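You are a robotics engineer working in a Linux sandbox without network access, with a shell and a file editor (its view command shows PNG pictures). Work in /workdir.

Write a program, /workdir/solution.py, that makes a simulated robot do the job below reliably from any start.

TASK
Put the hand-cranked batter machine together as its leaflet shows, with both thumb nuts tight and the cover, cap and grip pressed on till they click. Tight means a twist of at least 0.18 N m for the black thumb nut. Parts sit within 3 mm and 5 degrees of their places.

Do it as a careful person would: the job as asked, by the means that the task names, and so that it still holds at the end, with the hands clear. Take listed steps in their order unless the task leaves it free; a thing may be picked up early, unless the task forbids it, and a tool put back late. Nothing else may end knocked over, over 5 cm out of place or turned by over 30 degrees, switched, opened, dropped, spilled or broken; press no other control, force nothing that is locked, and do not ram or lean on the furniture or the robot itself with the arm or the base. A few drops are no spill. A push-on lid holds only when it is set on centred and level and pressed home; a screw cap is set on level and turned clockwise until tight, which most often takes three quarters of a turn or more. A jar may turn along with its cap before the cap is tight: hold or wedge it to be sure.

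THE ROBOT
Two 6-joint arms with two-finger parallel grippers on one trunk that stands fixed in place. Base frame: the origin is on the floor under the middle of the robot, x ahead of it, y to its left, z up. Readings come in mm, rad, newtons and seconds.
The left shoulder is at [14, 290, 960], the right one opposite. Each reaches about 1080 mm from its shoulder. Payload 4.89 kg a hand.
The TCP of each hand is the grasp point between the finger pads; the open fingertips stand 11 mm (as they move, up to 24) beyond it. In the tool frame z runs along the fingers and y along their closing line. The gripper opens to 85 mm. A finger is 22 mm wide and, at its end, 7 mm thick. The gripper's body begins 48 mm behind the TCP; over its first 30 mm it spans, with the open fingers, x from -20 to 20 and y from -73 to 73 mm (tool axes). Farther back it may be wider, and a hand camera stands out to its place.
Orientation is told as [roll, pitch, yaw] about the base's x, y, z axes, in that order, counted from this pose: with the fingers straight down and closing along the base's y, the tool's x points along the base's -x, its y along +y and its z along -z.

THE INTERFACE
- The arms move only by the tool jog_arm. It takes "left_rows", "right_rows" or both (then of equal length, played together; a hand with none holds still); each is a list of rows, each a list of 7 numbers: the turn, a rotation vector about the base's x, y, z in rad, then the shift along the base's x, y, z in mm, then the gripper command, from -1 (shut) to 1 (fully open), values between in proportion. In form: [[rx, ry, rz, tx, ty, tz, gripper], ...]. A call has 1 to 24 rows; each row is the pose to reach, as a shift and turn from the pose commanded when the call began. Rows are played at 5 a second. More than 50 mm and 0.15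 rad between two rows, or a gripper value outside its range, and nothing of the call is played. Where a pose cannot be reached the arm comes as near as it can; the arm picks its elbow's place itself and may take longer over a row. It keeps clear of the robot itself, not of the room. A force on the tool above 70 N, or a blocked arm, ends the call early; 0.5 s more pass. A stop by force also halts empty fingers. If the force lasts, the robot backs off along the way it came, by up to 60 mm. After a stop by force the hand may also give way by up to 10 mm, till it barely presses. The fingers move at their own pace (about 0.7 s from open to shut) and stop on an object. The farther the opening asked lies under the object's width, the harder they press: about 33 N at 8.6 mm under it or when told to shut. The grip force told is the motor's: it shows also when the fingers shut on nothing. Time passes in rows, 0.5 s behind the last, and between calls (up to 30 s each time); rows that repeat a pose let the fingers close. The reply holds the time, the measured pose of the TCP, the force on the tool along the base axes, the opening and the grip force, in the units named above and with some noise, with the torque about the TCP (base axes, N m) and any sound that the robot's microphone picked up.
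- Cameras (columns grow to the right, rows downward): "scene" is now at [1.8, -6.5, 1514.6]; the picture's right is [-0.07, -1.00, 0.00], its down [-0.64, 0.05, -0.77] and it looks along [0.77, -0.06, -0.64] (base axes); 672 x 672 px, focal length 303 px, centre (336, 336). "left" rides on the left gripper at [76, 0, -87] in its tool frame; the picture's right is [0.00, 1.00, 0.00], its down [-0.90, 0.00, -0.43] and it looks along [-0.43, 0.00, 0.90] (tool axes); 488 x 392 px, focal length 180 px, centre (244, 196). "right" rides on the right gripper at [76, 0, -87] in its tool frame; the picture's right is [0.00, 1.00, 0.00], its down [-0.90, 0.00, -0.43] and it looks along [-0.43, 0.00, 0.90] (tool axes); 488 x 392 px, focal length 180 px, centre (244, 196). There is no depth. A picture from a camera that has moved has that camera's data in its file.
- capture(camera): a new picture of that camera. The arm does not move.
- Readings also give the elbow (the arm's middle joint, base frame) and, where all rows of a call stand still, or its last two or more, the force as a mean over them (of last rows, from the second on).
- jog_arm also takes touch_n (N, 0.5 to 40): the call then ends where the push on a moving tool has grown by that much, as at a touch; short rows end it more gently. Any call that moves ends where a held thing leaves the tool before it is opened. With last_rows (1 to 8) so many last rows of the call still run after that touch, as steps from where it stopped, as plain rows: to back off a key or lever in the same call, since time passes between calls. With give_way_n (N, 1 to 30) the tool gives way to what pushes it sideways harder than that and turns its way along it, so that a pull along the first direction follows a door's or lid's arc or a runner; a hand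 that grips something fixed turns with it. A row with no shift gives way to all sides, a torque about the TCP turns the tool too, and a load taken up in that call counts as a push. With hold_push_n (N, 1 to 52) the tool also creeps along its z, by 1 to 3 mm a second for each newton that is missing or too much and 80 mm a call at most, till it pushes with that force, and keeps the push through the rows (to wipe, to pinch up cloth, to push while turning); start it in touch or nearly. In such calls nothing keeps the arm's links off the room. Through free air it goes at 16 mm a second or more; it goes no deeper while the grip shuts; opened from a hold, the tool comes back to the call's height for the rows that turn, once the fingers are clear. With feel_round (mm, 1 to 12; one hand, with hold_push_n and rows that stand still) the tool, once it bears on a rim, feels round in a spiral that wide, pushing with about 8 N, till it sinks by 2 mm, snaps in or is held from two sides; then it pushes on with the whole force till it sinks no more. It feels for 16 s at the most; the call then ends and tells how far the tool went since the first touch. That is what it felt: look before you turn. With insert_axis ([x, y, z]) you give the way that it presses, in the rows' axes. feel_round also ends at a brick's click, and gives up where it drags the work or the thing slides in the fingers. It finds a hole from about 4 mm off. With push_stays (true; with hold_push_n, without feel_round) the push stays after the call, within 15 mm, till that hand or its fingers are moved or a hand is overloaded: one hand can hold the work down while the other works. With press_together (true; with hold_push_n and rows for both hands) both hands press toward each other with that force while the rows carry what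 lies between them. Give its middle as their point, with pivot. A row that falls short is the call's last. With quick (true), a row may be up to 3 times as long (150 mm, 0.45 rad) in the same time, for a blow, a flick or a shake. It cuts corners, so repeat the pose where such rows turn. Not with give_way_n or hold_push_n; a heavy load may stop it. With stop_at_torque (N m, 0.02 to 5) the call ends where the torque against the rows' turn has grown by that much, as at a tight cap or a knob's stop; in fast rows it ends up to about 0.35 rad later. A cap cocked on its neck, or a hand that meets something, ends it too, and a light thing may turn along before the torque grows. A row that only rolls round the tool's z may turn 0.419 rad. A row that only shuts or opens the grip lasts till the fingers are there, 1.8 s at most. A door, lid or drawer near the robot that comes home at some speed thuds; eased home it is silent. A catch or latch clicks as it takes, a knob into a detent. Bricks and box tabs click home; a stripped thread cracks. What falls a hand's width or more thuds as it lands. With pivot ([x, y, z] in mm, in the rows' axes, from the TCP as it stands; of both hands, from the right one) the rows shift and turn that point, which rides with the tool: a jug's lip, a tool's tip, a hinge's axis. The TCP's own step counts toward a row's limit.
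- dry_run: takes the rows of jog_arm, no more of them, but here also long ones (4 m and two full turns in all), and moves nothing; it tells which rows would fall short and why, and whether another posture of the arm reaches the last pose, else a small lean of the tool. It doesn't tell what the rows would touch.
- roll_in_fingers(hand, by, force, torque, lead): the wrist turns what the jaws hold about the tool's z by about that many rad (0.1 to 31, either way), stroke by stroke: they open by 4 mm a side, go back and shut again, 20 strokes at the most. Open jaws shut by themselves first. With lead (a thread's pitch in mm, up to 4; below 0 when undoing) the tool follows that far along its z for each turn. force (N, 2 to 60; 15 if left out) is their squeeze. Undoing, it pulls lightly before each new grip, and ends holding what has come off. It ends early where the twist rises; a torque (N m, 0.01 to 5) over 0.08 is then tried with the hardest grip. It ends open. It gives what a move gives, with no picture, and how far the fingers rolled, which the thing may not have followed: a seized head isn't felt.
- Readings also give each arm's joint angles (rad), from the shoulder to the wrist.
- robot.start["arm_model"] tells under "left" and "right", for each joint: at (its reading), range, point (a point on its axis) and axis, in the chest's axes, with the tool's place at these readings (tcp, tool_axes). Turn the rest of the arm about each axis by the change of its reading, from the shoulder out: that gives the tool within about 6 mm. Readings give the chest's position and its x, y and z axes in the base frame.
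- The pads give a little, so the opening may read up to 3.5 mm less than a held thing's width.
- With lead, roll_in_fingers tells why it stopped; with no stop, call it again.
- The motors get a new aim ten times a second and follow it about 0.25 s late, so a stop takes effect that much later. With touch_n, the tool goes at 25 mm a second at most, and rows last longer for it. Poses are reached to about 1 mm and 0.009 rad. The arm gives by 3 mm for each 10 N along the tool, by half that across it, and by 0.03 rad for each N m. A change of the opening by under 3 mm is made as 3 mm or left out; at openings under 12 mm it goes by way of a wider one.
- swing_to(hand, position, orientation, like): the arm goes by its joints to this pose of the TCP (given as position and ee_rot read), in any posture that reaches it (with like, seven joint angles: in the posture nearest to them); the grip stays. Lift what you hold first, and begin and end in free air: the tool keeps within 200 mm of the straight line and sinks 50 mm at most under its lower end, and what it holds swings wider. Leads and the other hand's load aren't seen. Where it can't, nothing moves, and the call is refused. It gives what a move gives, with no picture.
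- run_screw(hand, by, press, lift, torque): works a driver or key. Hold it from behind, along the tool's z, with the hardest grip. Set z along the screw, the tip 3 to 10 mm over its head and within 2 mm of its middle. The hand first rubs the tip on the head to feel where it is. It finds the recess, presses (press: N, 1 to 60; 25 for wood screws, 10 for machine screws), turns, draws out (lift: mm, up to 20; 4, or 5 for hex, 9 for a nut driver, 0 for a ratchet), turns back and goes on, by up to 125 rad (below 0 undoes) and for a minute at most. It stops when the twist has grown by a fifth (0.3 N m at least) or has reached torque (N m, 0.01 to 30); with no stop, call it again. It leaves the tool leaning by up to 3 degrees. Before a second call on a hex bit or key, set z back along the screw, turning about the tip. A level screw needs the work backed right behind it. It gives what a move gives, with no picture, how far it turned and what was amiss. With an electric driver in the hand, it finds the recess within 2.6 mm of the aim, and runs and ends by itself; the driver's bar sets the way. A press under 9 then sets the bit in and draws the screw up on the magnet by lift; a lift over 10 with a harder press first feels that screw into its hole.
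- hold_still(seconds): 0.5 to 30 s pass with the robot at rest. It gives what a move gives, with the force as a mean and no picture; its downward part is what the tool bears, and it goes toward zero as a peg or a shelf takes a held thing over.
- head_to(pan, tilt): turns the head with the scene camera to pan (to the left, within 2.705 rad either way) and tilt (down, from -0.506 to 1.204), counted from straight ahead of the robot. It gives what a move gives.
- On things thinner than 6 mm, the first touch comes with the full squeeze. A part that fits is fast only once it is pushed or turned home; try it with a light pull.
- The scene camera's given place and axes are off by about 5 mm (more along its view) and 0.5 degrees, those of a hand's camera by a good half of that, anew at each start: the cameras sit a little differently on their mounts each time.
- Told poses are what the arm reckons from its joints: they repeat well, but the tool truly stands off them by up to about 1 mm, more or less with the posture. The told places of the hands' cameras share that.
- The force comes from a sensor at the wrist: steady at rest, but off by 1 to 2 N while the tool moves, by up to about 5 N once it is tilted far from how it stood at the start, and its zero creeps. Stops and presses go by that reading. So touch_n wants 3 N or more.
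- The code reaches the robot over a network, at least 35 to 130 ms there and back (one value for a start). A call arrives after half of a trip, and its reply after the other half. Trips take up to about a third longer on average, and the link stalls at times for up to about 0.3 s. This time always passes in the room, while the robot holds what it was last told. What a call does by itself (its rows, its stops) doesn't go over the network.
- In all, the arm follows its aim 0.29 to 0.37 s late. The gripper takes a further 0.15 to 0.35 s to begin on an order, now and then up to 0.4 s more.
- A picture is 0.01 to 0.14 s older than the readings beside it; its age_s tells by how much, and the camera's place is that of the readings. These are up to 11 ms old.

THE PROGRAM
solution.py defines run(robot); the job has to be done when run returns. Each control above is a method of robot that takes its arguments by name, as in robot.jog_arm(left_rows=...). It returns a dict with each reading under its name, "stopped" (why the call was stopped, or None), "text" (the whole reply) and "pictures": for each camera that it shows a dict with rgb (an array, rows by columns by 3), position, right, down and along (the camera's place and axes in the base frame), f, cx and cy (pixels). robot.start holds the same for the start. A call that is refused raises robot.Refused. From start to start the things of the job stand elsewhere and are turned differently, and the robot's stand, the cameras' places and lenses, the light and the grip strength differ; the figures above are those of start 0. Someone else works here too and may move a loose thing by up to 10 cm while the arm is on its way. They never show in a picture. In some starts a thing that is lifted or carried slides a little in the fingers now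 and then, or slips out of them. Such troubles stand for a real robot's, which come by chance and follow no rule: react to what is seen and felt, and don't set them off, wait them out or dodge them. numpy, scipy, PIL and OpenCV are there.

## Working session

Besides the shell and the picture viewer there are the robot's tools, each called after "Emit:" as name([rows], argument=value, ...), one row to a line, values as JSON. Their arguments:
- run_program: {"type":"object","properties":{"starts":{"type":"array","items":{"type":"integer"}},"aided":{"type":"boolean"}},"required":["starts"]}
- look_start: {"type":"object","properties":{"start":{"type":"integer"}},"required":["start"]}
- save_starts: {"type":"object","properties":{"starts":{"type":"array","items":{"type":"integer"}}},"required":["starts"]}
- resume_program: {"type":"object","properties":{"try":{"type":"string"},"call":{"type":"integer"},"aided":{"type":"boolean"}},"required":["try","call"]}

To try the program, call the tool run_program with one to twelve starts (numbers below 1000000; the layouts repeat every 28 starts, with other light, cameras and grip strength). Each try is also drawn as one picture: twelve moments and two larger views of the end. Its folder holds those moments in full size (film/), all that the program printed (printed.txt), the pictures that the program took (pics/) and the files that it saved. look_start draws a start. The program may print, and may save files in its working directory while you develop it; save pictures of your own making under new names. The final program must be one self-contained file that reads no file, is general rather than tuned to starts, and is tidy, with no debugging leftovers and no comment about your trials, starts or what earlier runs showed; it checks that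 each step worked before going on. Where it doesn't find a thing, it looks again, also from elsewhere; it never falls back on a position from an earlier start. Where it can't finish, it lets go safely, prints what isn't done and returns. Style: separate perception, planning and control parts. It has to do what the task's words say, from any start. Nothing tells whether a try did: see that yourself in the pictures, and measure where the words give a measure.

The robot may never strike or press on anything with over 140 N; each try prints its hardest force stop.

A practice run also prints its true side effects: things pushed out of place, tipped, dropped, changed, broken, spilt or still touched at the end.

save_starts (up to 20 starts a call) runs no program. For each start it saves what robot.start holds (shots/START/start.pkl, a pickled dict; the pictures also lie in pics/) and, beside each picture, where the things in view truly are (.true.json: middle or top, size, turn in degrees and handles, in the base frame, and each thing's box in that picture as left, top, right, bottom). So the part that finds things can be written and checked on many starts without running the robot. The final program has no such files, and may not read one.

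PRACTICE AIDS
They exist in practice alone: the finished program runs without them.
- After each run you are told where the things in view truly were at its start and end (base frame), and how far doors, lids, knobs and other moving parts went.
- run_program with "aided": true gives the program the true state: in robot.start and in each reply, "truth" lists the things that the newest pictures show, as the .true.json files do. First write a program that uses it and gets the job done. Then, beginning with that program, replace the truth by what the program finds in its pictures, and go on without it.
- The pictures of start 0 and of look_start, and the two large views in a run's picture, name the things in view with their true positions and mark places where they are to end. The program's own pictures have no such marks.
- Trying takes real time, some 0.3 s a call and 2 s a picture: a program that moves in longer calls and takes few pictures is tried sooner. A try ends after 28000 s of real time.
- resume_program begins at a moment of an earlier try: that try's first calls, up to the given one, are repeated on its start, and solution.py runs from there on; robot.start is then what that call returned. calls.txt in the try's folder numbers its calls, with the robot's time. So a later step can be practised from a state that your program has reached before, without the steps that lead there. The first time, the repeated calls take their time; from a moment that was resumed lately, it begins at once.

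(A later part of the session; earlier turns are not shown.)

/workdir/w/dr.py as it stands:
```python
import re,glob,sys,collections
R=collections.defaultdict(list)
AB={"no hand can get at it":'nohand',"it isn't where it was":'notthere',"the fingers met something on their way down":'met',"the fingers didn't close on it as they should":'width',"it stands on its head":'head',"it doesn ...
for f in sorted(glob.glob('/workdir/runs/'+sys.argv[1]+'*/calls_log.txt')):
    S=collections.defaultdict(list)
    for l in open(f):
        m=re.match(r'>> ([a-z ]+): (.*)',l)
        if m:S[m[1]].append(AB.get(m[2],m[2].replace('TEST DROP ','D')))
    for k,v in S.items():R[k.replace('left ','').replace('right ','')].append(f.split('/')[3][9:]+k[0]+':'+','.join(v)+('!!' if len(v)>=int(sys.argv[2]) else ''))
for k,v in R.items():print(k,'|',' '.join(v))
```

Emit:
run_program(starts=[320,322,323,324,325,326,327,328], aided=true)

```text
start 320: the program ran to its end; ended at 2027 s after 705 calls; force stops 0; side effects: none; picture: runs/049_start320/film.png
truly, at the start (base frame, mm): batter machine stand middle [760.0, 12.0, 813.0], turned -88.0 degrees; enamel batter bowl middle [713.0, 273.0, 786.0], turned -109.0 degrees; gear bridge middle [905.0, 159.0, 762.0], turned -101.0 degrees; paddle beater middle [922.0, -293.0, 809.0], turned -86.0 degrees; small gear middle [629.0, -199.0, 746.0], turned -82.0 degrees; paddle beater middle [928.0, -374.0, 809.0], turned -86.0 degrees; small gear middle [704.0, -179.0, 746.0], turned -59.0 degrees; large gear middle [650.0, -283.0, 764.0], turned -102.0 degrees; crank arm middle [642.0, 101.0, 755.0], turned -85.0 degrees; black thumb nut middle [652.0, 24.0, 748.0], turned -100.0 degrees; black thumb nut middle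 [762.0, -155.0, 748.0], turned -89.0 degrees; gear cover middle [801.0, -364.0, 754.0], turned -73.0 degrees; red hub cap middle [882.0, -225.0, 747.0], turned -118.0 degrees; wooden crank grip middle [746.0, -235.0, 758.0], turned -64.0 degrees
truly, at the end (base frame, mm): batter machine stand middle [760.0, 12.0, 813.0], turned -88.0 degrees; enamel batter bowl middle [759.0, 12.0, 802.0], turned -102.0 degrees; gear bridge middle [761.0, 11.0, 874.0], turned -89.0 degrees; paddle beater middle [759.0, 52.0, 839.0], turned 94.0 degrees; small gear middle [759.0, 52.0, 883.0], turned 92.0 degrees; paddle beater middle [970.0, -21.0, 748.0], turned 150.0 degrees; small gear middle [704.0, -179.0, 746.0], turned -59.0 degrees; large gear middle [761.0, 11.0, 899.0], turned -86.0 degrees; crank arm middle [762.0, -15.0, 918.0], turned -87.0 degrees; black thumb nut middle [757.0, 115.0, 882.0], turned -113.0 degrees; black thumb nut middle [763.0, -92.0, 882.0], turned 47.0 degrees; gear cover middle [761.0, 11.0, 888.0], turned -88.0 degrees; red hub cap middle [761.0, 11.0, 922.0], turned -168.0 degrees; wooden crank grip middle [764.0, -44.0, 930.0], turned 27.0 degrees
GIVEN UP the right beater failed 8 times
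Not done: right beater, right small gear

start 322: the program ran to its end; ended at 1851 s after 745 calls; force stops 0; side effects: none; picture: runs/049_start322/film.png
truly, at the start (base frame, mm): batter machine stand middle [765.0, -41.0, 813.0], turned -95.0 degrees; enamel batter bowl middle [694.0, 276.0, 786.0], turned -87.0 degrees; gear bridge middle [893.0, 223.0, 762.0], turned -94.0 degrees; paddle beater middle [941.0, -339.0, 809.0], turned -121.0 degrees; small gear middle [647.0, -186.0, 746.0], turned -96.0 degrees; paddle beater middle [899.0, -409.0, 809.0], turned -121.0 degrees; small gear middle [709.0, -221.0, 746.0], turned -89.0 degrees; large gear middle [683.0, -313.0, 764.0], turned -101.0 degrees; crank arm middle [649.0, 96.0, 755.0], turned -88.0 degrees; black thumb nut middle [639.0, 2.0, 748.0], turned -99.0 degrees; black thumb nut middle [623.0, -70.0, 748.0], turned -73.0 degrees; gear cover middle [779.0, -376.0, 754.0], turned -98.0 degrees; red hub cap middle [876.0, -234.0, 747.0], turned -72.0 degrees; wooden crank grip middle [652.0, -130.0, 758.0], turned -83.0 degrees; drying rest middle [893.0, 223.0, 746.0], turned -94.0 degrees; samovar urn middle [786.0, -695.0, 796.0], turned -90.0 degrees
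truly, at the end (base frame, mm): batter machine stand middle [765.0, -41.0, 813.0], turned -95.0 degrees; enamel batter bowl middle [764.0, -42.0, 802.0], turned -136.0 degrees; gear bridge middle [766.0, -42.0, 874.0], turned -95.0 degrees; paddle beater middle [769.0, -1.0, 839.0], turned -96.0 degrees; small gear middle [769.0, -1.0, 883.0], turned 84.0 degrees; paddle beater middle [762.0, -82.0, 839.0], turned -95.0 degrees; small gear middle [762.0, -82.0, 883.0], turned -94.0 degrees; large gear middle [765.0, -42.0, 899.0], turned 83.0 degrees; crank arm middle [764.0, -68.0, 918.0], turned -94.0 degrees; black thumb nut middle [774.0, 62.0, 882.0], turned -101.0 degrees; black thumb nut middle [756.0, -145.0, 882.0], turned -57.0 degrees; gear cover middle [766.0, -42.0, 888.0], turned -95.0 degrees; red hub cap middle [765.0, -42.0, 922.0], turned -72.0 degrees; wooden crank grip middle [761.0, -97.0, 930.0], turned -109.0 degrees
The batter machine is together.

start 323: the program ran to its end; ended at 2812 s after 1072 calls; force stops 0; side effects: none; picture: runs/049_start323/film.png
truly, at the start (base frame, mm): batter machine stand middle [806.0, -49.0, 813.0], turned -93.0 degrees; enamel batter bowl middle [701.0, 259.0, 786.0], turned -102.0 degrees; gear bridge middle [883.0, 249.0, 762.0], turned -77.0 degrees; paddle beater middle [883.0, -261.0, 809.0], turned -70.0 degrees; small gear middle [623.0, -244.0, 746.0], turned -69.0 degrees; paddle beater middle [910.0, -338.0, 809.0], turned -70.0 degrees; small gear middle [707.0, -253.0, 746.0], turned -86.0 degrees; large gear middle [642.0, -312.0, 764.0], turned -91.0 degrees; crank arm middle [633.0, 107.0, 755.0], turned -94.0 degrees; black thumb nut middle [654.0,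 25.0, 748.0], turned -98.0 degrees; black thumb nut middle [698.0, -21.0, 748.0], turned -90.0 degrees; gear cover middle [775.0, -330.0, 754.0], turned -90.0 degrees; red hub cap middle [694.0, -131.0, 747.0], turned -82.0 degrees; wooden crank grip middle [635.0, -188.0, 758.0], turned -124.0 degrees; beater holder middle [896.0, -300.0, 792.0], turned -70.0 degrees; drying rest middle [883.0, 249.0, 746.0], turned -77.0 degrees
truly, at the end (base frame, mm): batter machine stand middle [806.0, -49.0, 813.0], turned -93.0 degrees; enamel batter bowl middle [805.0, -48.0, 802.0], turned 180.0 degrees; gear bridge middle [806.0, -49.0, 874.0], turned -94.0 degrees; paddle beater middle [808.0, -8.0, 839.0], turned 86.0 degrees; small gear middle [809.0, -7.0, 883.0], turned 87.0 degrees; paddle beater middle [803.0, -89.0, 839.0], turned 86.0 degrees; small gear middle [803.0, -89.0, 883.0], turned -94.0 degrees; large gear middle [805.0, -49.0, 899.0], turned -93.0 degrees; crank arm middle [803.0, -75.0, 918.0], turned -94.0 degrees; black thumb nut middle [812.0, 55.0, 890.0], turned -91.0 degrees; black thumb nut middle [742.0, 142.0, 748.0], turned -111.0 degrees; gear cover middle [806.0, -49.0, 888.0], turned -94.0 degrees; red hub cap middle [805.0, -49.0, 922.0], turned -18.0 degrees; wooden crank grip middle [801.0, -104.0, 930.0], turned -105.0 degrees
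GIVEN UP the left thumb nut failed 8 times
GIVEN UP the right thumb nut failed 8 times
Not done: left thumb nut, right thumb nut

start 324: the program ran to its end; ended at 1360 s after 571 calls; force stops 0; side effects: none; picture: runs/049_start324/film.png
truly, at the start (base frame, mm): batter machine stand middle [758.0, -9.0, 813.0], turned -85.0 degrees; enamel batter bowl middle [705.0, 244.0, 786.0], turned -79.0 degrees; gear bridge middle [912.0, 182.0, 762.0], turned -100.0 degrees; paddle beater middle [885.0, -338.0, 809.0], turned -95.0 degrees; small gear middle [628.0, -210.0, 746.0], turned -66.0 degrees; paddle beater middle [878.0, -419.0, 809.0], turned -95.0 degrees; small gear middle [691.0, -169.0, 746.0], turned -91.0 degrees; large gear middle [685.0, -324.0, 764.0], turned -69.0 degrees; crank arm middle [612.0, 77.0, 755.0], turned -100.0 degrees; black thumb nut middle [649.0, -9.0, 748.0], turned -97.0 degrees; black thumb nut middle [746.0, -185.0, 748.0], turned -56.0 degrees; gear cover middle [778.0, -344.0, 754.0], turned -90.0 degrees; red hub cap middle [887.0, -173.0, 747.0], turned -98.0 degrees; wooden crank grip middle [732.0, -239.0, 758.0], turned -74.0 degrees; drying rest middle [912.0, 182.0, 746.0], turned -100.0 degrees
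truly, at the end (base frame, mm): batter machine stand middle [758.0, -9.0, 813.0], turned -85.0 degrees; enamel batter bowl middle [759.0, -8.0, 802.0], turned -104.0 degrees; gear bridge middle [758.0, -9.0, 874.0], turned -85.0 degrees; paddle beater middle [754.0, 32.0, 839.0], turned -86.0 degrees; small gear middle [754.0, 33.0, 883.0], turned 94.0 degrees; paddle beater middle [762.0, -49.0, 839.0], turned 95.0 degrees; small gear middle [762.0, -50.0, 883.0], turned -84.0 degrees; large gear middle [758.0, -9.0, 899.0], turned -84.0 degrees; crank arm middle [761.0, -35.0, 918.0], turned -84.0 degrees; black thumb nut middle [748.0, 95.0, 882.0], turned -106.0 degrees; black thumb nut middle [767.0, -112.0, 882.0], turned -79.0 degrees; gear cover middle [758.0, -9.0, 888.0], turned -85.0 degrees; red hub cap middle [758.0, -9.0, 922.0], turned -103.0 degrees; wooden crank grip middle [764.0, -64.0, 930.0], turned -55.0 degrees; beater holder middle [882.0, -378.0, 792.0], turned -95.0 degrees
The batter machine is together.

start 325: the program ran to its end; ended at 3013 s after 947 calls; force stops 0; side effects: none; picture: runs/049_start325/film.png
truly, at the start (base frame, mm): batter machine stand middle [744.0, -46.0, 813.0], turned -88.0 degrees; enamel batter bowl middle [717.0, 241.0, 786.0], turned -97.0 degrees; gear bridge middle [898.0, 267.0, 762.0], turned -71.0 degrees; paddle beater middle [892.0, -345.0, 809.0], turned -55.0 degrees; small gear middle [631.0, -194.0, 746.0], turned -97.0 degrees; paddle beater middle [938.0, -411.0, 809.0], turned -55.0 degrees; small gear middle [861.0, -194.0, 746.0], turned -84.0 degrees; large gear middle [665.0, -309.0, 764.0], turned -104.0 degrees; crank arm middle [617.0, 77.0, 755.0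], turned -92.0 degrees; black thumb nut middle [636.0, -5.0, 748.0], turned -93.0 degrees; black thumb nut middle [631.0, -55.0, 748.0], turned -79.0 degrees; gear cover middle [770.0, -336.0, 754.0], turned -100.0 degrees; red hub cap middle [858.0, -137.0, 747.0], turned -121.0 degrees; wooden crank grip middle [621.0, -122.0, 758.0], turned -79.0 degrees; drying rest middle [898.0, 267.0, 746.0], turned -71.0 degrees; beater holder middle [915.0, -378.0, 792.0], turned -55.0 degrees
truly, at the end (base frame, mm): batter machine stand middle [744.0, -46.0, 813.0], turned -88.0 degrees; enamel batter bowl middle [745.0, -46.0, 802.0], turned -129.0 degrees; gear bridge middle [745.0, -46.0, 874.0], turned -88.0 degrees; paddle beater middle [743.0, -6.0, 839.0], turned -89.0 degrees; small gear middle [742.0, -5.0, 883.0], turned 91.0 degrees; paddle beater middle [746.0, -87.0, 839.0], turned 91.0 degrees; small gear middle [836.0, -147.0, 746.0], turned -120.0 degrees; large gear middle [745.0, -47.0, 898.0], turned -89.0 degrees; crank arm middle [653.0, 10.0, 755.0], turned -76.0 degrees; black thumb nut middle [748.0, -150.0, 882.0], turned 63.0 degrees; black thumb nut middle [741.0, 58.0, 882.0], turned -88.0 degrees; gear cover middle [745.0, -46.0, 888.0], turned -88.0 degrees; red hub cap middle [715.0, -305.0, 747.0], turned -165.0 degrees; wooden crank grip middle [621.0, -122.0, 758.0], turned -79.0 degrees
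GIVEN UP the right small gear failed 8 times
GIVEN UP the crank failed 8 times
GIVEN UP the cap failed 8 times
Not done: right small gear, crank, cap, grip

start 326: the program ran to its end; ended at 2709 s after 780 calls; force stops 0; side effects: none; picture: runs/049_start326/film.png
truly, at the start (base frame, mm): batter machine stand middle [760.0, -31.0, 813.0], turned -93.0 degrees; enamel batter bowl middle [722.0, 261.0, 786.0], turned -80.0 degrees; gear bridge middle [882.0, 241.0, 762.0], turned -84.0 degrees; paddle beater middle [946.0, -297.0, 809.0], turned -96.0 degrees; small gear middle [640.0, -201.0, 746.0], turned -75.0 degrees; paddle beater middle [938.0, -377.0, 809.0], turned -96.0 degrees; small gear middle [704.0, -189.0, 746.0], turned -87.0 degrees; large gear middle [655.0, -299.0, 764.0], turned -79.0 degrees; crank arm middle [638.0, 93.0, 755.0], turned -91.0 degrees; black thumb nut middle [639.0, 3.0, 748.0], turned -97.0 degrees; black thumb nut middle [625.0, -64.0, 748.0], turned -112.0 degrees; gear cover middle [781.0, -315.0, 754.0], turned -121.0 degrees; red hub cap middle [907.0, -109.0, 747.0], turned -69.0 degrees; wooden crank grip middle [647.0, -145.0, 758.0], turned -108.0 degrees; samovar urn middle [786.0, -695.0, 796.0], turned -90.0 degrees; drying rest middle [882.0, 241.0, 746.0], turned -84.0 degrees
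truly, at the end (base frame, mm): batter machine stand middle [760.0, -31.0, 813.0], turned -93.0 degrees; enamel batter bowl middle [760.0, -30.0, 802.0], turned -128.0 degrees; gear bridge middle [761.0, -31.0, 874.0], turned -93.0 degrees; paddle beater middle [763.0, 9.0, 839.0], turned 52.0 degrees; small gear middle [640.0, -201.0, 746.0], turned -75.0 degrees; paddle beater middle [759.0, -71.0, 839.0], turned -93.0 degrees; small gear middle [758.0, -72.0, 883.0], turned -93.0 degrees; large gear middle [761.0, -31.0, 898.0], turned -94.0 degrees; crank arm middle [681.0, 37.0, 755.0], turned -100.0 degrees; black thumb nut middle [766.0, 73.0, 882.0], turned 154.0 degrees; black thumb nut middle [754.0, -135.0, 882.0], turned -85.0 degrees; gear cover middle [761.0, -31.0, 888.0], turned -94.0 degrees; red hub cap middle [871.0, -42.0, 750.0], turned 6.0 degrees; wooden crank grip middle [647.0, -145.0, 758.0], turned -108.0 degrees
GIVEN UP the left beater failed 8 times
GIVEN UP the crank failed 8 times
GIVEN UP the cap failed 8 times
Not done: left beater, left small gear, crank, cap, grip

start 327: the program ran to its end; ended at 2157 s after 768 calls; force stops 0; side effects: none; picture: runs/049_start327/film.png
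truly, at the start (base frame, mm): batter machine stand middle [769.0, -47.0, 813.0], turned -88.0 degrees; enamel batter bowl middle [688.0, 264.0, 786.0], turned -90.0 degrees; gear bridge middle [896.0, 234.0, 762.0], turned -97.0 degrees; paddle beater middle [886.0, -288.0, 809.0], turned -84.0 degrees; small gear middle [621.0, -197.0, 746.0], turned -112.0 degrees; paddle beater middle [894.0, -368.0, 809.0], turned -84.0 degrees; small gear middle [713.0, -222.0, 746.0], turned -93.0 degrees; large gear middle [638.0, -282.0, 764.0], turned -82.0 degrees; crank arm middle [659.0, 81.0, 755.0], turned -85.0 degrees; black thumb nut middle [627.0, -6.0, 748.0], turned -85.0 degrees; black thumb nut middle [625.0, -77.0, 748.0], turned -84.0 degrees; gear cover middle [733.0, -332.0, 754.0], turned -96.0 degrees; red hub cap middle [919.0, -192.0, 747.0], turned -61.0 degrees; wooden crank grip middle [662.0, -137.0, 758.0], turned -69.0 degrees; beater holder middle [890.0, -328.0, 792.0], turned -84.0 degrees
truly, at the end (base frame, mm): batter machine stand middle [769.0, -47.0, 813.0], turned -88.0 degrees; enamel batter bowl middle [769.0, -49.0, 802.0], turned -152.0 degrees; gear bridge middle [770.0, -48.0, 874.0], turned -88.0 degrees; paddle beater middle [767.0, -7.0, 839.0], turned 87.0 degrees; small gear middle [772.0, -89.0, 883.0], turned -94.0 degrees; paddle beater middle [772.0, -88.0, 839.0], turned -94.0 degrees; small gear middle [767.0, -6.0, 883.0], turned 87.0 degrees; large gear middle [770.0, -48.0, 898.0], turned -84.0 degrees; crank arm middle [773.0, -74.0, 918.0], turned -84.0 degrees; black thumb nut middle [766.0, 57.0, 882.0], turned -106.0 degrees; black thumb nut middle [773.0, -151.0, 882.0], turned -147.0 degrees; gear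 cover middle [770.0, -48.0, 888.0], turned -88.0 degrees; wooden crank grip middle [777.0, -102.0, 930.0], turned 67.0 degrees
GIVEN UP the cap failed 8 times
Not done: cap

start 328: the program ran to its end; ended at 1603 s after 662 calls; force stops 0; side effects: none; picture: runs/049_start328/film.png
truly, at the start (base frame, mm): batter machine stand middle [772.0, -39.0, 813.0], turned -101.0 degrees; enamel batter bowl middle [706.0, 267.0, 786.0], turned -85.0 degrees; gear bridge middle [912.0, 278.0, 762.0], turned -83.0 degrees; paddle beater middle [892.0, -321.0, 809.0], turned -77.0 degrees; small gear middle [613.0, -175.0, 746.0], turned -86.0 degrees; paddle beater middle [911.0, -400.0, 809.0], turned -77.0 degrees; small gear middle [730.0, -219.0, 746.0], turned -90.0 degrees; large gear middle [682.0, -287.0, 764.0], turned -98.0 degrees; crank arm middle [621.0, 89.0, 755.0], turned -80.0 degrees; black thumb nut middle [636.0, 15.0, 748.0], turned -99.0 degrees; black thumb nut middle [625.0, -78.0, 748.0], turned -80.0 degrees; gear cover middle [769.0, -345.0, 754.0], turned -89.0 degrees; red hub cap middle [919.0, -80.0, 747.0], turned -91.0 degrees; wooden crank grip middle [627.0, -128.0, 758.0], turned -89.0 degrees; beater holder middle [901.0, -360.0, 792.0], turned -77.0 degrees
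truly, at the end (base frame, mm): batter machine stand middle [772.0, -39.0, 813.0], turned -101.0 degrees; enamel batter bowl middle [772.0, -40.0, 802.0], turned -139.0 degrees; gear bridge middle [772.0, -39.0, 874.0], turned -101.0 degrees; paddle beater middle [780.0, 0.0, 839.0], turned -101.0 degrees; small gear middle [764.0, -80.0, 883.0], turned -101.0 degrees; paddle beater middle [764.0, -79.0, 839.0], turned 79.0 degrees; small gear middle [780.0, 0.0, 883.0], turned 79.0 degrees; large gear middle [772.0, -39.0, 899.0], turned -102.0 degrees; crank arm middle [767.0, -65.0, 918.0], turned -102.0 degrees; black thumb nut middle [792.0, 63.0, 882.0], turned -65.0 degrees; black thumb nut middle [752.0, -141.0, 882.0], turned -85.0 degrees; gear cover middle [772.0, -39.0, 888.0], turned -101.0 degrees; red hub cap middle [772.0, -40.0, 922.0], turned -8.0 degrees; wooden crank grip middle [761.0, -94.0, 930.0], turned -67.0 degrees
The batter machine is together.
```

```bash
cd /workdir && ls && ls w | head -100 && python w/dr.py 049 8 | cut -c1-220 | head -120
```

```text
pics
runs
shots
solution.py
src
start0
w
a.png
all.txt
b.png
beat.py
bores.pkl
build.py
c.png
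cases44.py
d.png
dev.py
dr.py
drops.pkl
drops.py
drops044.pkl
drops045.pkl
drops046.pkl
e1.py
e2.py
e3.py
e4.py
e5.py
e6.py
e7.py
e8.py
ed.py
ex.sh
exlib.py
gaps.py
last.sh
layouts.pkl
lf0.png
lf1.png
lf2.png
lib0.py
logwrap.py
m0.png
m1.png
mc.py
mc0.txt
mc2.py
mc2.txt
mkprobe.py
o1.txt
o2.txt
o3.txt
o4.txt
probe.py
probe_215.py
probe_pop.py
probe_pop2.py
qs.py
s244.pkl
sheet.py
show.py
sil.npy
sil.py
sil2.py
slips.py
solution_035.py
solution_039.py
solution_043.py
sq.sh
src_020
src_022
src_025
src_027
src_029
src_030
src_035
src_039
src_043
src_046
src_049
st.sh
t1.py
t10.py
t11.py
t12.py
t13.py
t14.py
t15.py
t16.py
t17.py
t18.py
t19.py
t2.py
t20.py
t21.py
t22.py
t224.py
t224b.py
t224c.py
t23.py
t230.py
t24.py
t244.py
t244b.py
t25.py
t3.py
t305.py
bowl | 320b:D4 325b:notthere 327b:D0
thumb nut | 320r:D0 322l:D0 322r:D2 323l:D0,it is stuck,notthere,noway,notthere,head,notthere,nohand!! 323r:head,cantset,cantset,cantset,cantset,D2,head,SLIP!! 325l:D3 325r:head,D4,head 326l:D3,head 327l:D1,notthere 327r
beater | 320l:D1,SLIP 320r:D1,SLIP,SLIP,nohand,nohand,nohand,nohand,nohand!! 322l:D0 322r:D0 323l:D0,it is stuck 323r:D0,nogo,nogo 324r:D1,SLIP 325l:D0 325r:D1,width 326l:D0,SLIP,SLIP,SLIP,width,width,width,width!! 327l:
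cover | 320c:D1 328c:D2
crank | 320c:D0,width,nohand,met 322c:D0,SLIP 323c:D0 324c:D0 325c:D4,nohand,nohand,nohand,nohand,nohand,nohand,nohand!! 326c:D3,nohand,nohand,nohand,nohand,nohand,nohand,nohand!! 327c:D2 328c:D2
cap | 320c:D1 322c:D2 323c:D2 324c:D2 325c:D0,head,cantset,head,cantset,head,cantset,head!! 326c:D3,nohand,nohand,nohand,nohand,nohand,nohand,nohand!! 327c:D3,nohand,nohand,nohand,nohand,nohand,nohand,nohand!! 328c:D1,he
grip | 320g:D0 322g:D3 323g:D3 324g:D1 327g:D4,the machine isn't where it was 328g:D0
bridge | 322b:SLIP 324b:D4 325b:D2
small gear | 322l:D3,SLIP 323l:D3 324l:D3 324r:SLIP 325r:D3,nohand,nohand,nohand,nohand,nohand,nohand,nohand!!
large gear | 322l:D2,SLIP 323l:D2 325l:D3 327l:D1 328l:D2
```

```bash
cd /workdir && cat w/sq.sh; cat w/st.sh; ls runs | tail -12; bash w/sq.sh 049_start323 "thumb nut" 1 200 | cut -c1-200 | head -150
```

```text
#!/bin/bash
# sq.sh run step first last
for k in $(seq $3 $4); do bash /workdir/w/st.sh $1 "$2" $k 260 | grep -E 'recognise|plan|sight|>>|TRUE|gripped|bore' | grep -v 'sight bridge\|sight holder' | sed -E 's/([0-9]{2,})\.[0-9]( |$|\x27)/\1\2/g; s/ yaw / y/g; s/ tilt / t/g; s/nominal.*//; s/^#([0-9]+) /#\1\t/' | awk -F'\t' '/TRUE/{if($2==t)next;t=$2}{print}' | cut -c1-${5:-150}; done
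#!/bin/bash
# st.sh run "step name" [occurrence] [cols]
awk -v s="==== STEP $2" -v k=${3:-1} '/==== STEP/{on=0} index($0,s){n++; if(n==k)on=1} on' /workdir/runs/$1/calls_log.txt | grep -v "^   found\|^     or " | sed -E "s/ tilt 0(\.0)?( |$)/ /g; s/capture \| //; s/stopped in row [0-9]+ \((left|right) hand\): //; s/'stopped': //; s/ insert=\[0, 0, -1\]//; s/ T [-0-9.]+,[-0-9.]+,/ Tz/; s/ r (-?0(\.00[0-9])?,){2}/ r /; s/ [0-9]+s ([lr]) n/ \1/; s/  +/ /g" | cut -c1-${4:-150}
046_start320
046_start321
047_start315
048_start319
049_start320
049_start322
049_start323
049_start324
049_start325
049_start326
049_start327
049_start328
```

```bash
cd /workdir && cat src/f_job.py
```

```text
# ======================================================================================
# The job
# ======================================================================================

ATTEMPTS = 8
HOVER = 45.0
PITCH, FIRST_TURN, FREE_RUN, TIGHT = 1.25, 1.1, 34.0, 0.3
PRESSED = {"cover": 36.0, "cap": 0.0, "grip": 0.0}      # with the fingers this far apart


class Assembly:
    """Takes the leaflet's steps in turn, and checks each one."""

    def __init__(self, robot):
        self.arms = {side: Arm(robot, side) for side in SIDES}
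        self.bench = Bench()
        self.done = {"stand": self.bench.machine[0]}
        self.unsure = False         # of where the loose things are
        self.dragged = False        # the meshed gears may have been turned

    def travel(self, arm, end, opening=None):
        """Goes over the things to a pose, with the other arm out of the way."""
        for other in self.arms.values():
            if other is not arm:
                self.park(other)
        self.cross(arm, end, opening)

    def park(self, arm):
        if distance(arm.aim, rest_pose(arm.side)) > 10:
            self.cross(arm, rest_pose(arm.side))

    def cross(self, arm, end, opening=None):
        route = Terrain(self.bench.others(arm.part)).route(arm.hand(opening), arm.aim, end)
        if route is None:
            raise Mishap("there is no way there")
        if opening not in (None, arm.opening):
            arm.move(route[0], settle=0)
            arm.open_to(opening)
        if not arm.move(*route, end, step=30.0 if arm.part else 40.0) or distance(arm.pose, end) > 10:
            raise Mishap("the hand didn't get there")

    def survey(self, needed):
        """Looks over the table, from other places too, until the needed parts are found; gives those that aren't."""
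        for round_number in range(3):
            views = []
            for side, tool in survey_poses(round_number):
                self.travel(self.arms[side], tool, WIDE_OPEN)
                views.append(self.arms[side].look(calibrate=True))
            needed = [part for part in self.bench.survey(views) if part in needed]
            if not needed:
                break
        return needed

    def goal(self, step):
        return self.done[step.base].pose @ step.offset

    def goals(self, step):
        return like_poses(step.kind, self.goal(step))

    def plan(self, planner, part, goals):
        return planner(self.bench.others(part), {side: arm.aim for side, arm in self.arms.items()}, part, goals)

    def hover_over(self, part, goals):
        """Brings a hand over the part until a close look bears the grasp out; gives the arm and the grasp."""
        for leeway in (3.5, 3.5, 5, 8):
            grasp = self.plan(plan_grasp, part, goals)
            if grasp is None:
                raise Mishap("no hand can get at it")
            arm, part.pose, tool = self.arms[grasp.hand.side], grasp.frame, grasp.frame @ grasp.hold
            self.travel(arm, raised(tool, HOVER), grasp.hand.width)
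            view = arm.look()
            if part.base and not self.bench.sight(view, part.base):
                raise Mishap(f"the {part.base.kind} isn't where it was")
            reach = 20.0 if "fallen" in part.shape() else 8.0
            if not self.bench.sight(view, part, reach, trial_turns(part.shape())):
                part.base = None
                raise Mishap("it isn't where it was")
            if part.shape() in ("nut", "cap") and shows_bore(view, part):
                part.pose, self.unsure = part.pose @ RESTING[f"upturned {part.kind}"], False
                raise Mishap("it stands on its head")
            if part.shape() in ("small gear", "large gear"):
                part.pose = align_square(view, part)
            change = max(distance(tool, part.pose @ grasp.hold), 35 * angle_between(tool, part.pose @ grasp.hold))
            if change < leeway:
                return arm, grasp
        raise Mishap("the looks don't agree on how it lies")

    def take(self, part, goals):
        """Picks the part up; gives the arm that holds it."""
        part.handled = True
        arm, grasp = self.hover_over(part, goals)
        tool = part.pose @ grasp.hold
        arm.move(raised(tool, HOVER - 10), settle=0)
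        if arm.touch(tool, force=8.0, step=5.0) and distance(arm.pose, tool) > 2:
            arm.rise(HOVER)
            raise Mishap("the fingers met something on their way down")
        if not arm.grab(part, grasp.hold, grasp.width):
            arm.open_to(grasp.hand.width)
            arm.rise(HOVER)
            raise Mishap("the fingers didn't close on it as they should")
        view = arm.look()
        expected = part.at(at_height(view.tool @ inverse(grasp.hold), part.pose[2, 3]))
        arm.hold = inverse(locate_gripped(view, expected, self.bench.others(part))) @ view.tool
        arm.draw_up(BLADE + 15 if part.shape() == "beater" else 15)
        return arm

    def setting(self, arm, goals):
        """The goal in which the held part is to end."""
        terrain = Terrain(self.bench.others(arm.part))
        cost, frame = plan_setting(terrain, arm.hand(), arm.part.kind, arm.hold, goals, leeway=2.5)
        if cost == np.inf:
            raise Mishap("the hand can't set it in as it is held")
        return frame

    def hold_seen(self, arm, view):
        """How the held part sits in the fingers in this view, in which it is then masked."""
        held = arm.part.at(view.tool @ inverse(arm.hold))
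        held.pose = locate_carried(view, held, self.bench.others(arm.part), arm.width)
        view.mask_part(held)
        return inverse(held.pose) @ view.tool

    def line_up(self, arm, step):
        """Looks at the held part and its seat together, and brings it over the seat; gives its goal."""
        base = self.done[step.base]
        goal = self.setting(arm, self.goals(step))
        turn = inverse(self.goal(step)) @ goal
        self.travel(arm, plan_look(Terrain(self.bench.others(arm.part)), arm.hand(), step.kind, arm.hold, goal))
        view = arm.look()
        arm.hold = self.hold_seen(arm, view)
        if not self.bench.sight_machine(view, arm.part):
            raise Mishap("the machine isn't where it was")
        if base.kind == "beater":
            self.bench.sight(view, base, reach=3.0)
        if base.kind == "crank":
            self.bench.sight_crank(view, base)
        goal = self.goal(step) @ turn
        note("goal", fmt(goal), "tool", fmt(goal @ arm.hold @ FINGERS_DOWN))
        above = raised(goal, SEATS[step.kind].entry + 15) @ arm.hold
        arm.move(at_height(above, max(arm.aim[2, 3], above[2, 3])), step=20.0, settle=0)
        arm.move(above, step=20.0)
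        return goal

    def lower(self, arm, resting, doubtful):
        """Lowers the held part, feeling for its seat if it stops short or that is in doubt; tells whether it is in.

        A look shows whether it has been pushed up between the fingers instead.
        """
        def gap():
            note("gap", (arm.load_pose() - resting)[:3, 3].round(1))
            return (arm.load_pose() - resting)[2, 3]

        seat = SEATS[arm.part.kind]
        if not arm.touch(raised(resting, -6) @ arm.hold):
            return False
        if 0.6 < gap() < seat.slack + 0.7:
            arm.push(7.0)
        if doubtful or gap() > seat.slack:
            arm.push(8.0, feel_round=seat.feel)
            self.dragged = "right small gear" in self.done
        if not seat.rest:
            holds = arm.hold, self.hold_seen(arm, arm.look())
            arm.hold = max(holds, key=lambda hold: (arm.pose @ inverse(hold))[2, 3])
        return -5 < gap() < seat.slack + 0.7

    def set_in(self, arm, step):
        """Brings the held part into its seat; gives the pose in which it is to end."""
        threaded = step.kind == "nut"
        for again in (False, True, True):
            goal = self.line_up(arm, step)
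            above, resting = arm.aim, raised(goal, SEATS[step.kind].rest)
            if self.lower(arm, resting, threaded and again) and (not threaded or self.start_thread(arm)):
                return goal
            arm.draw_up(above[2, 3] - arm.pose[2, 3])
        raise Mishap("it doesn't go in")

    def start_thread(self, arm):
        """Turns the held nut under a light push; tells whether its thread has taken."""
        turn = [swung(arm.aim, arm.load_pose(), -angle) for angle in np.linspace(0, FIRST_TURN, 10)]
        arm.push(5.0, *itertools.takewhile(lambda tool: Posture(arm.side, tool).reachable, turn))
        return arm.tug()

    def screw_down(self, arm):
        """Runs the held nut down its stud in long strokes and tightens it."""
        x, y, z = raised(arm.part.pose, SEATS["nut"].rest)[:3, 3]
        turned_by, width = FIRST_TURN, arm.width
        arm.let_go()
        start = tool_pose(x, y, z + 3 + fingertip(width), yaw_of(arm.aim @ FINGERS_DOWN))
        arm.move(start)
        running = True
        while running and turned_by < FREE_RUN - 0.5:
            arm.roll(min(arm.roll_range) + 0.15)
            arm.open_to(width - 4.5)
            if abs(arm.width - width) > 2.5:
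                arm.open_to(width + 14)
                raise Mishap("it has left its stud")
            angle = min(max(arm.roll_range) - 0.15, FREE_RUN - turned_by)
            running = arm.roll(angle, PITCH * angle / (2 * np.pi), stop_at_torque=0.1)
            turned_by += angle
            arm.open_to(width + 12)
        if not any(arm.twist(25.0, PITCH, TIGHT) for _ in range(2)):
            raise Mishap("it doesn't get tight")
        note("run down", round(distance(start, arm.pose), 1))
        if distance(start, arm.pose) < SEATS["nut"].rest - 3:
            arm.twist(-31.0, PITCH, 2 * TIGHT)
            arm.open_to(width + 14)
            raise Mishap("it binds before it is down")

    def press_home(self, arm, part):
        """Presses on the part with the fingertips, harder and harder, until it clicks; tells whether it did."""
        opening = PRESSED[part.kind]
        x, y, z = carry(part.pose, (0, 0, CORNERS[part.kind][:, 2].max()))
        tool = tool_pose(x, y, z + fingertip(opening), yaw_of(arm.aim @ FINGERS_DOWN))
        arm.move(at_height(tool, max(arm.aim[2, 3], tool[2, 3] + 10)))
        arm.open_to(opening)
        arm.move(raised(tool, 10), step=15.0)
        arm.touch(raised(tool, -3), force=4.0)
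        note("press from", round((arm.pose - tool)[2, 3], 1))
        for force in (15, 25, 35, 45, 52):
            if not arm.clicked:
                arm.push(force)
        arm.rise(30)
        arm.open_to(opening + 50)
        return arm.clicked

    def ease_up(self, arm, part):
        """Gives a clipped part a light tug and lowers it again, for a catch that has sprung takes only from above."""
        pinch = PINCHES[part.kind][0]
        x, y, z = carry(part.pose, pinch.tips)
        tool = tool_pose(x, y, z + fingertip(pinch.width), yaw_of(self.done["bridge"].pose))
        self.travel(arm, raised(tool, HOVER), min(WIDE_OPEN, pinch.width + 24))
        if not arm.touch(tool, force=8.0, step=5.0):
            arm.open_to(pinch.width - 10)
            arm.tug()
            arm.touch(tool)
            arm.let_go()
        arm.rise(35)

    def press_again(self, arm):
        """Presses the clipped parts on anew in turn, until whatever was heard to spring off has clicked again."""
        for part in 2 * self.bench.machine:
            if arm.pops and part.kind in PRESSED:
                arm.clicked = False
                self.ease_up(arm, part)
                if arm.clicked or self.press_home(arm, part):
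                    print(f"{part.kind}: it sprang off and was pressed on again")
                    arm.pops -= 1

    def lead_crank(self, arm):
        """Leads the crank by the held grip to where the leaflet shows it.

        If the gears may have been turned, it gets there in ever smaller swings, which centre them in their play.
        """
        bridge = self.done["bridge"].pose
        x, y, _ = (inverse(bridge) @ arm.load_pose())[:3, 3]
        start = np.arctan2(y, x)
        widest = 10 if self.dragged or abs(start) > 5.5 * DEG else 0
        ends = [start] + [(-1) ** size * size * DEG for size in range(widest, -1, -1)]
        arm.play([swung(arm.aim, bridge, angle - start) for first, last in itertools.pairwise(ends)
                  for angle in np.linspace(first, last, 3 + int(abs(last - first) / (4 * DEG)))])

    def check_seated(self, arm, part):
        """The pose in which a look finds the part that was set in."""
        frame, quality = locate(arm.look(), part, self.bench.machine, reach=3.0)
        note("seated", part.kind, fmt(frame), "q %.2f off %.1f %.1f" % (quality, distance(frame, part.pose), angle_between(frame, part.pose) / DEG))
        if quality < FOUND or distance(frame, part.pose) > 7 or angle_between(frame, part.pose) > 6 * DEG:
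            raise Mishap("it isn't in its place")
        return frame

    def make_ready(self, step, part):
        """Sets a part down anew for as long as it can't go straight to its seat."""
        for _ in range(6):
            detour = self.plan(plan_detour, part, self.goals(step))
            if not detour:
                return
            arm = self.take(part, detour)
            part.pose, part.base = self.setting(arm, detour), None
            self.set_down(arm)
            part.pose = part.resting_pose()
        raise Mishap("no hand can bring it to its seat")

    def put_on(self, step, part):
        self.unsure = True
        self.make_ready(step, part)
        arm = self.take(part, self.goals(step))
        arm.clicked = False
        goal = self.set_in(arm, step)
        if step.kind == "grip":
            self.lead_crank(arm)
        part.pose, part.base, self.unsure = pose(*(arm.load_pose() - goal)[:2, 3]) @ goal, None, False
        if step.kind == "nut":
            self.screw_down(arm)
        else:
            arm.let_go()
        arm.rise(35)
        if step.kind in PRESSED and not (arm.clicked or self.press_home(arm, part)):
            raise Mishap("it doesn't click")
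        part.pose = goal @ pose(yaw=yaw_of(inverse(goal) @ self.check_seated(arm, part)))
        part.base = self.done[step.base]
        self.bench.machine.append(part)
        self.done[step.name] = part

    def set_down(self, arm):
        """Sets the held part down in the pose that is noted for it, feeling for its slot if it has one."""
        tool = arm.part.pose @ arm.hold
        self.travel(arm, raised(tool, SEATS[arm.part.kind].entry + 10))
        arm.touch(raised(tool, -5), step=3.0)
        if arm.part.base and distance(arm.pose, tool) > 5:
            arm.push(8.0, feel_round=4.0)
        arm.let_go()
        arm.rise(HOVER)

    def free_hands(self):
        """Puts a held part back where it was, or on a free place if the hand can't get there."""
        for arm in self.arms.values():
            if part := arm.part:
                terrain = Terrain(self.bench.others(part))
                if not terrain.route(arm.hand(), arm.aim, raised(part.pose @ arm.hold, SEATS[part.kind].entry + 10)):
                    part.pose, part.base = plan_putting_down(terrain, arm.hand(), part, arm.hold), None
                self.set_down(arm)

    def seek(self, step, part):
        """Finds the things anew and sees whether the part has fallen over; if it is gone, it may be at its seat."""
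        if part in self.survey([self.bench.landmark(), part]):
            part.pose, part.base = raised(self.goal(step), SEATS[step.kind].rest), None
        elif f"fallen {part.kind}" in FALLEN_FACES:
            side, tool = plan_close_look(self.bench.others(), part)
            self.travel(self.arms[side], tool, WIDE_OPEN)
            self.bench.recognise(self.arms[side].look(), part)

    def do(self, step):
        """Takes a step, starting it afresh after a mishap."""
        part = min(self.bench.loose(step.kind), key=lambda part: distance(part.pose, self.goal(step)))
        for _ in range(ATTEMPTS):
            note("step", step.kind, step.name, self)
            try:
                self.free_hands()
                if self.unsure:
                    self.seek(step, part)
                return self.put_on(step, part)
            except Mishap as mishap:
                print(f"{step.name}: {mishap}")
        raise Mishap(f"the {step.name} failed {ATTEMPTS} times")

    def build(self):
        missing = self.survey(list(self.bench.parts))
        if missing:
            raise Mishap("nowhere to be seen: " + ", ".join(part.kind for part in missing))
        for step in STEPS:
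            self.do(step)
            for arm in self.arms.values():
                self.press_again(arm)

    def left_to_do(self):
        sprung = ["pressing home a part that sprang off" for arm in self.arms.values() if arm.pops]
        return [step.name for step in STEPS if step.name not in self.done] + sprung

    def withdraw(self):
        self.free_hands()
        for arm in self.arms.values():
            self.park(arm)


def run(robot):
    assembly = Assembly(robot)
    for stage in (assembly.build, assembly.withdraw):
        try:
            stage()
        except (Mishap, robot.Refused) as reason:
            print(f"Stopped: {reason}")
    left = assembly.left_to_do()
    print("Not done: " + ", ".join(left) if left else "The batter machine is together.")
```

```bash
cd /workdir && bash w/sq.sh 049_start323 "nut" 1 16 170 | head -130
```

```text
(no output)
```

```bash
cd /workdir && grep -n "==== STEP" runs/049_start323/calls_log.txt | head -60; cat runs/049_start323/printed.txt | head -60 | cut -c1-160
```

```text
25:   ==== STEP bowl
95:   ==== STEP bridge
126:   ==== STEP left thumb nut
142:   ==== STEP left thumb nut
204:   ==== STEP left thumb nut
240:   ==== STEP left thumb nut
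293:   ==== STEP left thumb nut
327:   ==== STEP left thumb nut
367:   ==== STEP left thumb nut
373:   ==== STEP left thumb nut
403:   ==== STEP right thumb nut
437:   ==== STEP right thumb nut
468:   ==== STEP right thumb nut
514:   ==== STEP right thumb nut
558:   ==== STEP right thumb nut
602:   ==== STEP right thumb nut
665:   ==== STEP right thumb nut
704:   ==== STEP right thumb nut
722:   ==== STEP left beater
762:   ==== STEP left beater
870:   ==== STEP left beater
1009:   ==== STEP right beater
1026:   ==== STEP right beater
1138:   ==== STEP right beater
1234:   ==== STEP right beater
1313:   ==== STEP left small gear
1336:   ==== STEP left small gear
1404:   ==== STEP right small gear
1443:   ==== STEP large gear
1464:   ==== STEP large gear
1521:   ==== STEP cover
1559:   ==== STEP crank
1574:   ==== STEP crank
1631:   ==== STEP cap
1647:   ==== STEP cap
1738:   ==== STEP grip
1753:   ==== STEP grip
GIVEN UP the left thumb nut failed 8 times
GIVEN UP the right thumb nut failed 8 times
Not done: left thumb nut, right thumb nut
```

```bash
cd /workdir && bash w/sq.sh 049_start323 "left thumb nut" 1 8 170 | head -70; echo ------; bash w/sq.sh 049_start323 "right thumb nut" 1 8 170 | head -70
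```

```text
 plan nut ('left', 51.5) 695 -19 770 y-15 t20 room 17 cost 6.8 set 808 53 904 y-3.8 t20
#73	TRUE 654,25 z740 y-98 | TRUE 698,-21 z740 y-90 
 sight nut 698 -20 740 y165 q 0.96 moved 1.7
 bore 0.84
 gripped nut 696 -20 740 y165 q 0.62 
>> left thumb nut: TEST DROP 0
#82	TRUE 654,25 z740 y-98 | TRUE 690,-6 z740 y147 t180
 recognise nut 655 25 740 y-0.0 -> ('nut', '653 25 740 y-0.0 t0.0')
 plan nut ('left', 51.5) 653 25 768 y-30 room 23 cost 0.4 set 812 55 902 y-18 
 sight nut 653 25 740 y-30 q 0.95 moved 0.5
 bore 0.92
 gripped nut 652 25 740 y-29 t0.4 q 0.87 
#106	TRUE 815,55 z906 y-87 | TRUE 690,-6 z740 y147 t180
>> left thumb nut: it is stuck
#117	TRUE 812,55 z881 y-92 | TRUE 690,-6 z740 y147 t180
 recognise nut 868 176 756 y-0.0 -> False
 plan nut ('left', 51.5) 868 176 784 y30 room 15 cost 0.8 set 812 55 902 y-18 
 sight nut 867 186 756 y30 q 0.03 moved 9.4
>> left thumb nut: it isn't where it was
#135	TRUE 812,55 z881 y-92 | TRUE 690,-6 z740 y147 t180
 recognise nut 914 32 756 y0.0 -> ('fallen nut', '576 5.9 753 y-23 t90')
 plan nut ('left', 51.5) 914 37 786 y90 t20 room 10 cost 12 set 811 62 904 y86 t20
>> left thumb nut: there is no way there
#160	TRUE 812,55 z881 y-92 | TRUE 690,-6 z740 y147 t180
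 recognise nut 869 77 756 y-0.0 -> False
 plan nut ('left', 51.5) 871 81 786 y60 t20 room 16 cost 9.4 set 813 59 904 y86 t20
 sight nut 875 70 756 y60 q 0.02 moved 8.8
>> left thumb nut: it isn't where it was
#176	TRUE 812,55 z881 y-92 | TRUE 690,-6 z740 y147 t180
 recognise nut 689 -4.7 740 y-0.0 -> ('nut', '690 -5.0 756 y0.0 t0.0')
 plan nut ('left', 51.5) 690 -5.0 784 y-15 room 12 cost 1.9 set 812 55 902 y-18 
 sight nut 686 -5.1 756 y-15 q 0.56 moved 4.4
 bore 0.02
>> left thumb nut: it stands on its head
 plan upturned nut ('left', 51.5) 676 -2.4 784 y-15 t38 room 17 cost 5.5 set 754 236 764 y60 t52
#195	TRUE 812,55 z881 y-92 | TRUE 690,-6 z740 y147 t180
 sight nut 692 -10 773 y-15 t180 q 0.27 moved 8.8
>> left thumb nut: it isn't where it was
#198	TRUE 812,55 z881 y-92 | TRUE 690,-6 z740 y147 t180
 recognise fallen nut 1028 124 753 y72 t90 -> False
>> left thumb nut: no hand can get at it
>> GIVEN UP the left thumb nut failed 8 times
------
#212	TRUE 812,55 z881 y-92 | TRUE 690,-6 z740 y147 t180
 recognise nut 691 -5.8 740 y0.0 -> ('nut', '689 -5.6 740 y0.0 t0.0')
 plan nut ('right', 51.5) 687 -6.1 769 y15 t10 room 11 cost 6.1 set 796 -152 903 y11 t10
 sight nut 690 -5.3 740 y15 q 1.00 moved 1.7
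 bore 0.00
>> right thumb nut: it stands on its head
 plan upturned nut ('left', 51.5) 680 -2.5 768 y-15 t38 room 28 cost 6.1 set 754 236 764 y60 t52
#231	TRUE 812,55 z881 y-92 | TRUE 690,-6 z740 y147 t180
 sight nut 689 -6.0 757 y-15 t180 q 0.97 moved 1.2
 gripped nut 688 -6.1 757 y-15 t179 q 0.47 
 plan fallen nut ('left', 51.5) 739 210 768 y60 t38 room 51 cost 6.0 set 752 232 758 y60 t52
#244	TRUE 812,55 z881 y-92 | TRUE 746,217 z738 y150 t90
 sight nut 749 226 753 y-137 t90 q 0.96 moved 1.3
#248	TRUE 812,55 z881 y-92 | TRUE 745,218 z737 y150 t90
 gripped nut 748 223 753 y20 t90 q 0.67 
>> right thumb nut: the hand can't set it in as it is held
#258	TRUE 812,55 z881 y-92 | TRUE 751,221 z739 y-30 t90
 recognise fallen nut 756 228 753 y62 t90 -> ('fallen nut', '757 228 753 y58 t90')
 plan fallen nut ('left', 51.5) 748 212 768 y61 t38 room 58 cost 5.9 set 752 232 758 y60 t52
 sight nut 755 229 753 y59 t90 q 0.99 moved 1.9
#277	TRUE 812,55 z881 y-92 | TRUE 751,221 z738 y-30 t90
 gripped nut 753 226 753 y49 t90 q 0.71 
>> right thumb nut: the hand can't set it in as it is held
#285	TRUE 812,55 z881 y-92 | TRUE 758,223 z735 y-29 t90
 recognise fallen nut 763 231 753 y60 t90 -> ('fallen nut', '763 231 753 y59 t90')
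 plan fallen nut ('left', 51.5) 754 215 768 y61 t38 room 59 cost 5.9 set 752 232 758 y60 t52
 sight nut 762 231 753 y55 t90 q 0.95 moved 1.3
#304	TRUE 812,55 z881 y-92 | TRUE 757,224 z735 y-28 t90
 gripped nut 759 230 753 y108 t90 q 0.78 
>> right thumb nut: the hand can't set it in as it is held
#312	TRUE 812,55 z881 y-92 | TRUE 759,229 z736 y-33 t90
 recognise fallen nut 764 236 753 y54 t90 -> ('fallen nut', '764 236 753 y59 t90')
 plan fallen nut ('left', 51.5) 755 221 768 y57 t38 room 57 cost 5.9 set 752 232 758 y60 t52
 sight nut 763 237 753 y59 t90 q 1.00 moved 1.4
#331	TRUE 812,55 z881 y-92 | TRUE 758,229 z736 y-33 t90
 gripped nut 761 235 753 y-147 t89 q 0.62 
>> right thumb nut: the hand can't set it in as it is held
#339	TRUE 812,55 z881 y-92 | TRUE 762,234 z736 y-33 t90
 recognise fallen nut 767 242 753 y55 t90 -> ('fallen nut', '767 242 753 y52 t90')
 plan fallen nut ('left', 51.5) 758 226 768 y57 t38 room 57 cost 5.8 set 752 232 758 y60 t52
 sight nut 766 242 753 y45 t90 q 1.00 moved 1.6
#358	TRUE 812,55 z881 y-92 | TRUE 762,235 z736 y-32 t90
 gripped nut 765 241 753 y41 t90 q 0.70 
 plan nut ('right', 51.5) 741 217 770 y30 t20 room 45 cost 7.3 set 794 -152 904 y11 t20
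#368	TRUE 812,55 z881 y-92 | TRUE 746,220 z740 y41 
 sight nut 744 220 740 y30 q 0.97 moved 0.6
 bore 0.97
#372	TRUE 812,55 z881 y-92 | TRUE 746,221 z740 y42 
 gripped nut 744 220 740 y30 t0.5 q 0.85 
>> right thumb nut: TEST DROP 2
#378	TRUE 812,55 z881 y-92 | TRUE 761,136 z740 y22 t180
 recognise nut 762 136 740 y-0.0 -> ('nut', '762 136 740 y0.0 t0.0')
 plan nut ('right', 51.5) 762 136 768 y0.0 room 21 cost 1.9 set 798 -151 902 y11 
 sight nut 761 136 740 y-180 q 0.92 moved 0.7
 bore 0.00
>> right thumb nut: it stands on its head
 plan upturned nut ('left', 51.5) 752 141 768 y-30 t38 room 22 cost 6.1 set 754 236 764 y60 t52
#399	TRUE 812,55 z881 y-92 | TRUE 761,136 z740 y22 t180
 sight nut 760 135 757 y-30 t180 q 0.91 moved 1.1
#403	TRUE 812,55 z881 y-92 | TRUE 761,135 z740 y22 t180
 gripped nut 759 136 757 y-30 t179 q 0.90 
>> right thumb nut: it slipped out of the fingers
>> GIVEN UP the right thumb nut failed 8 times
```

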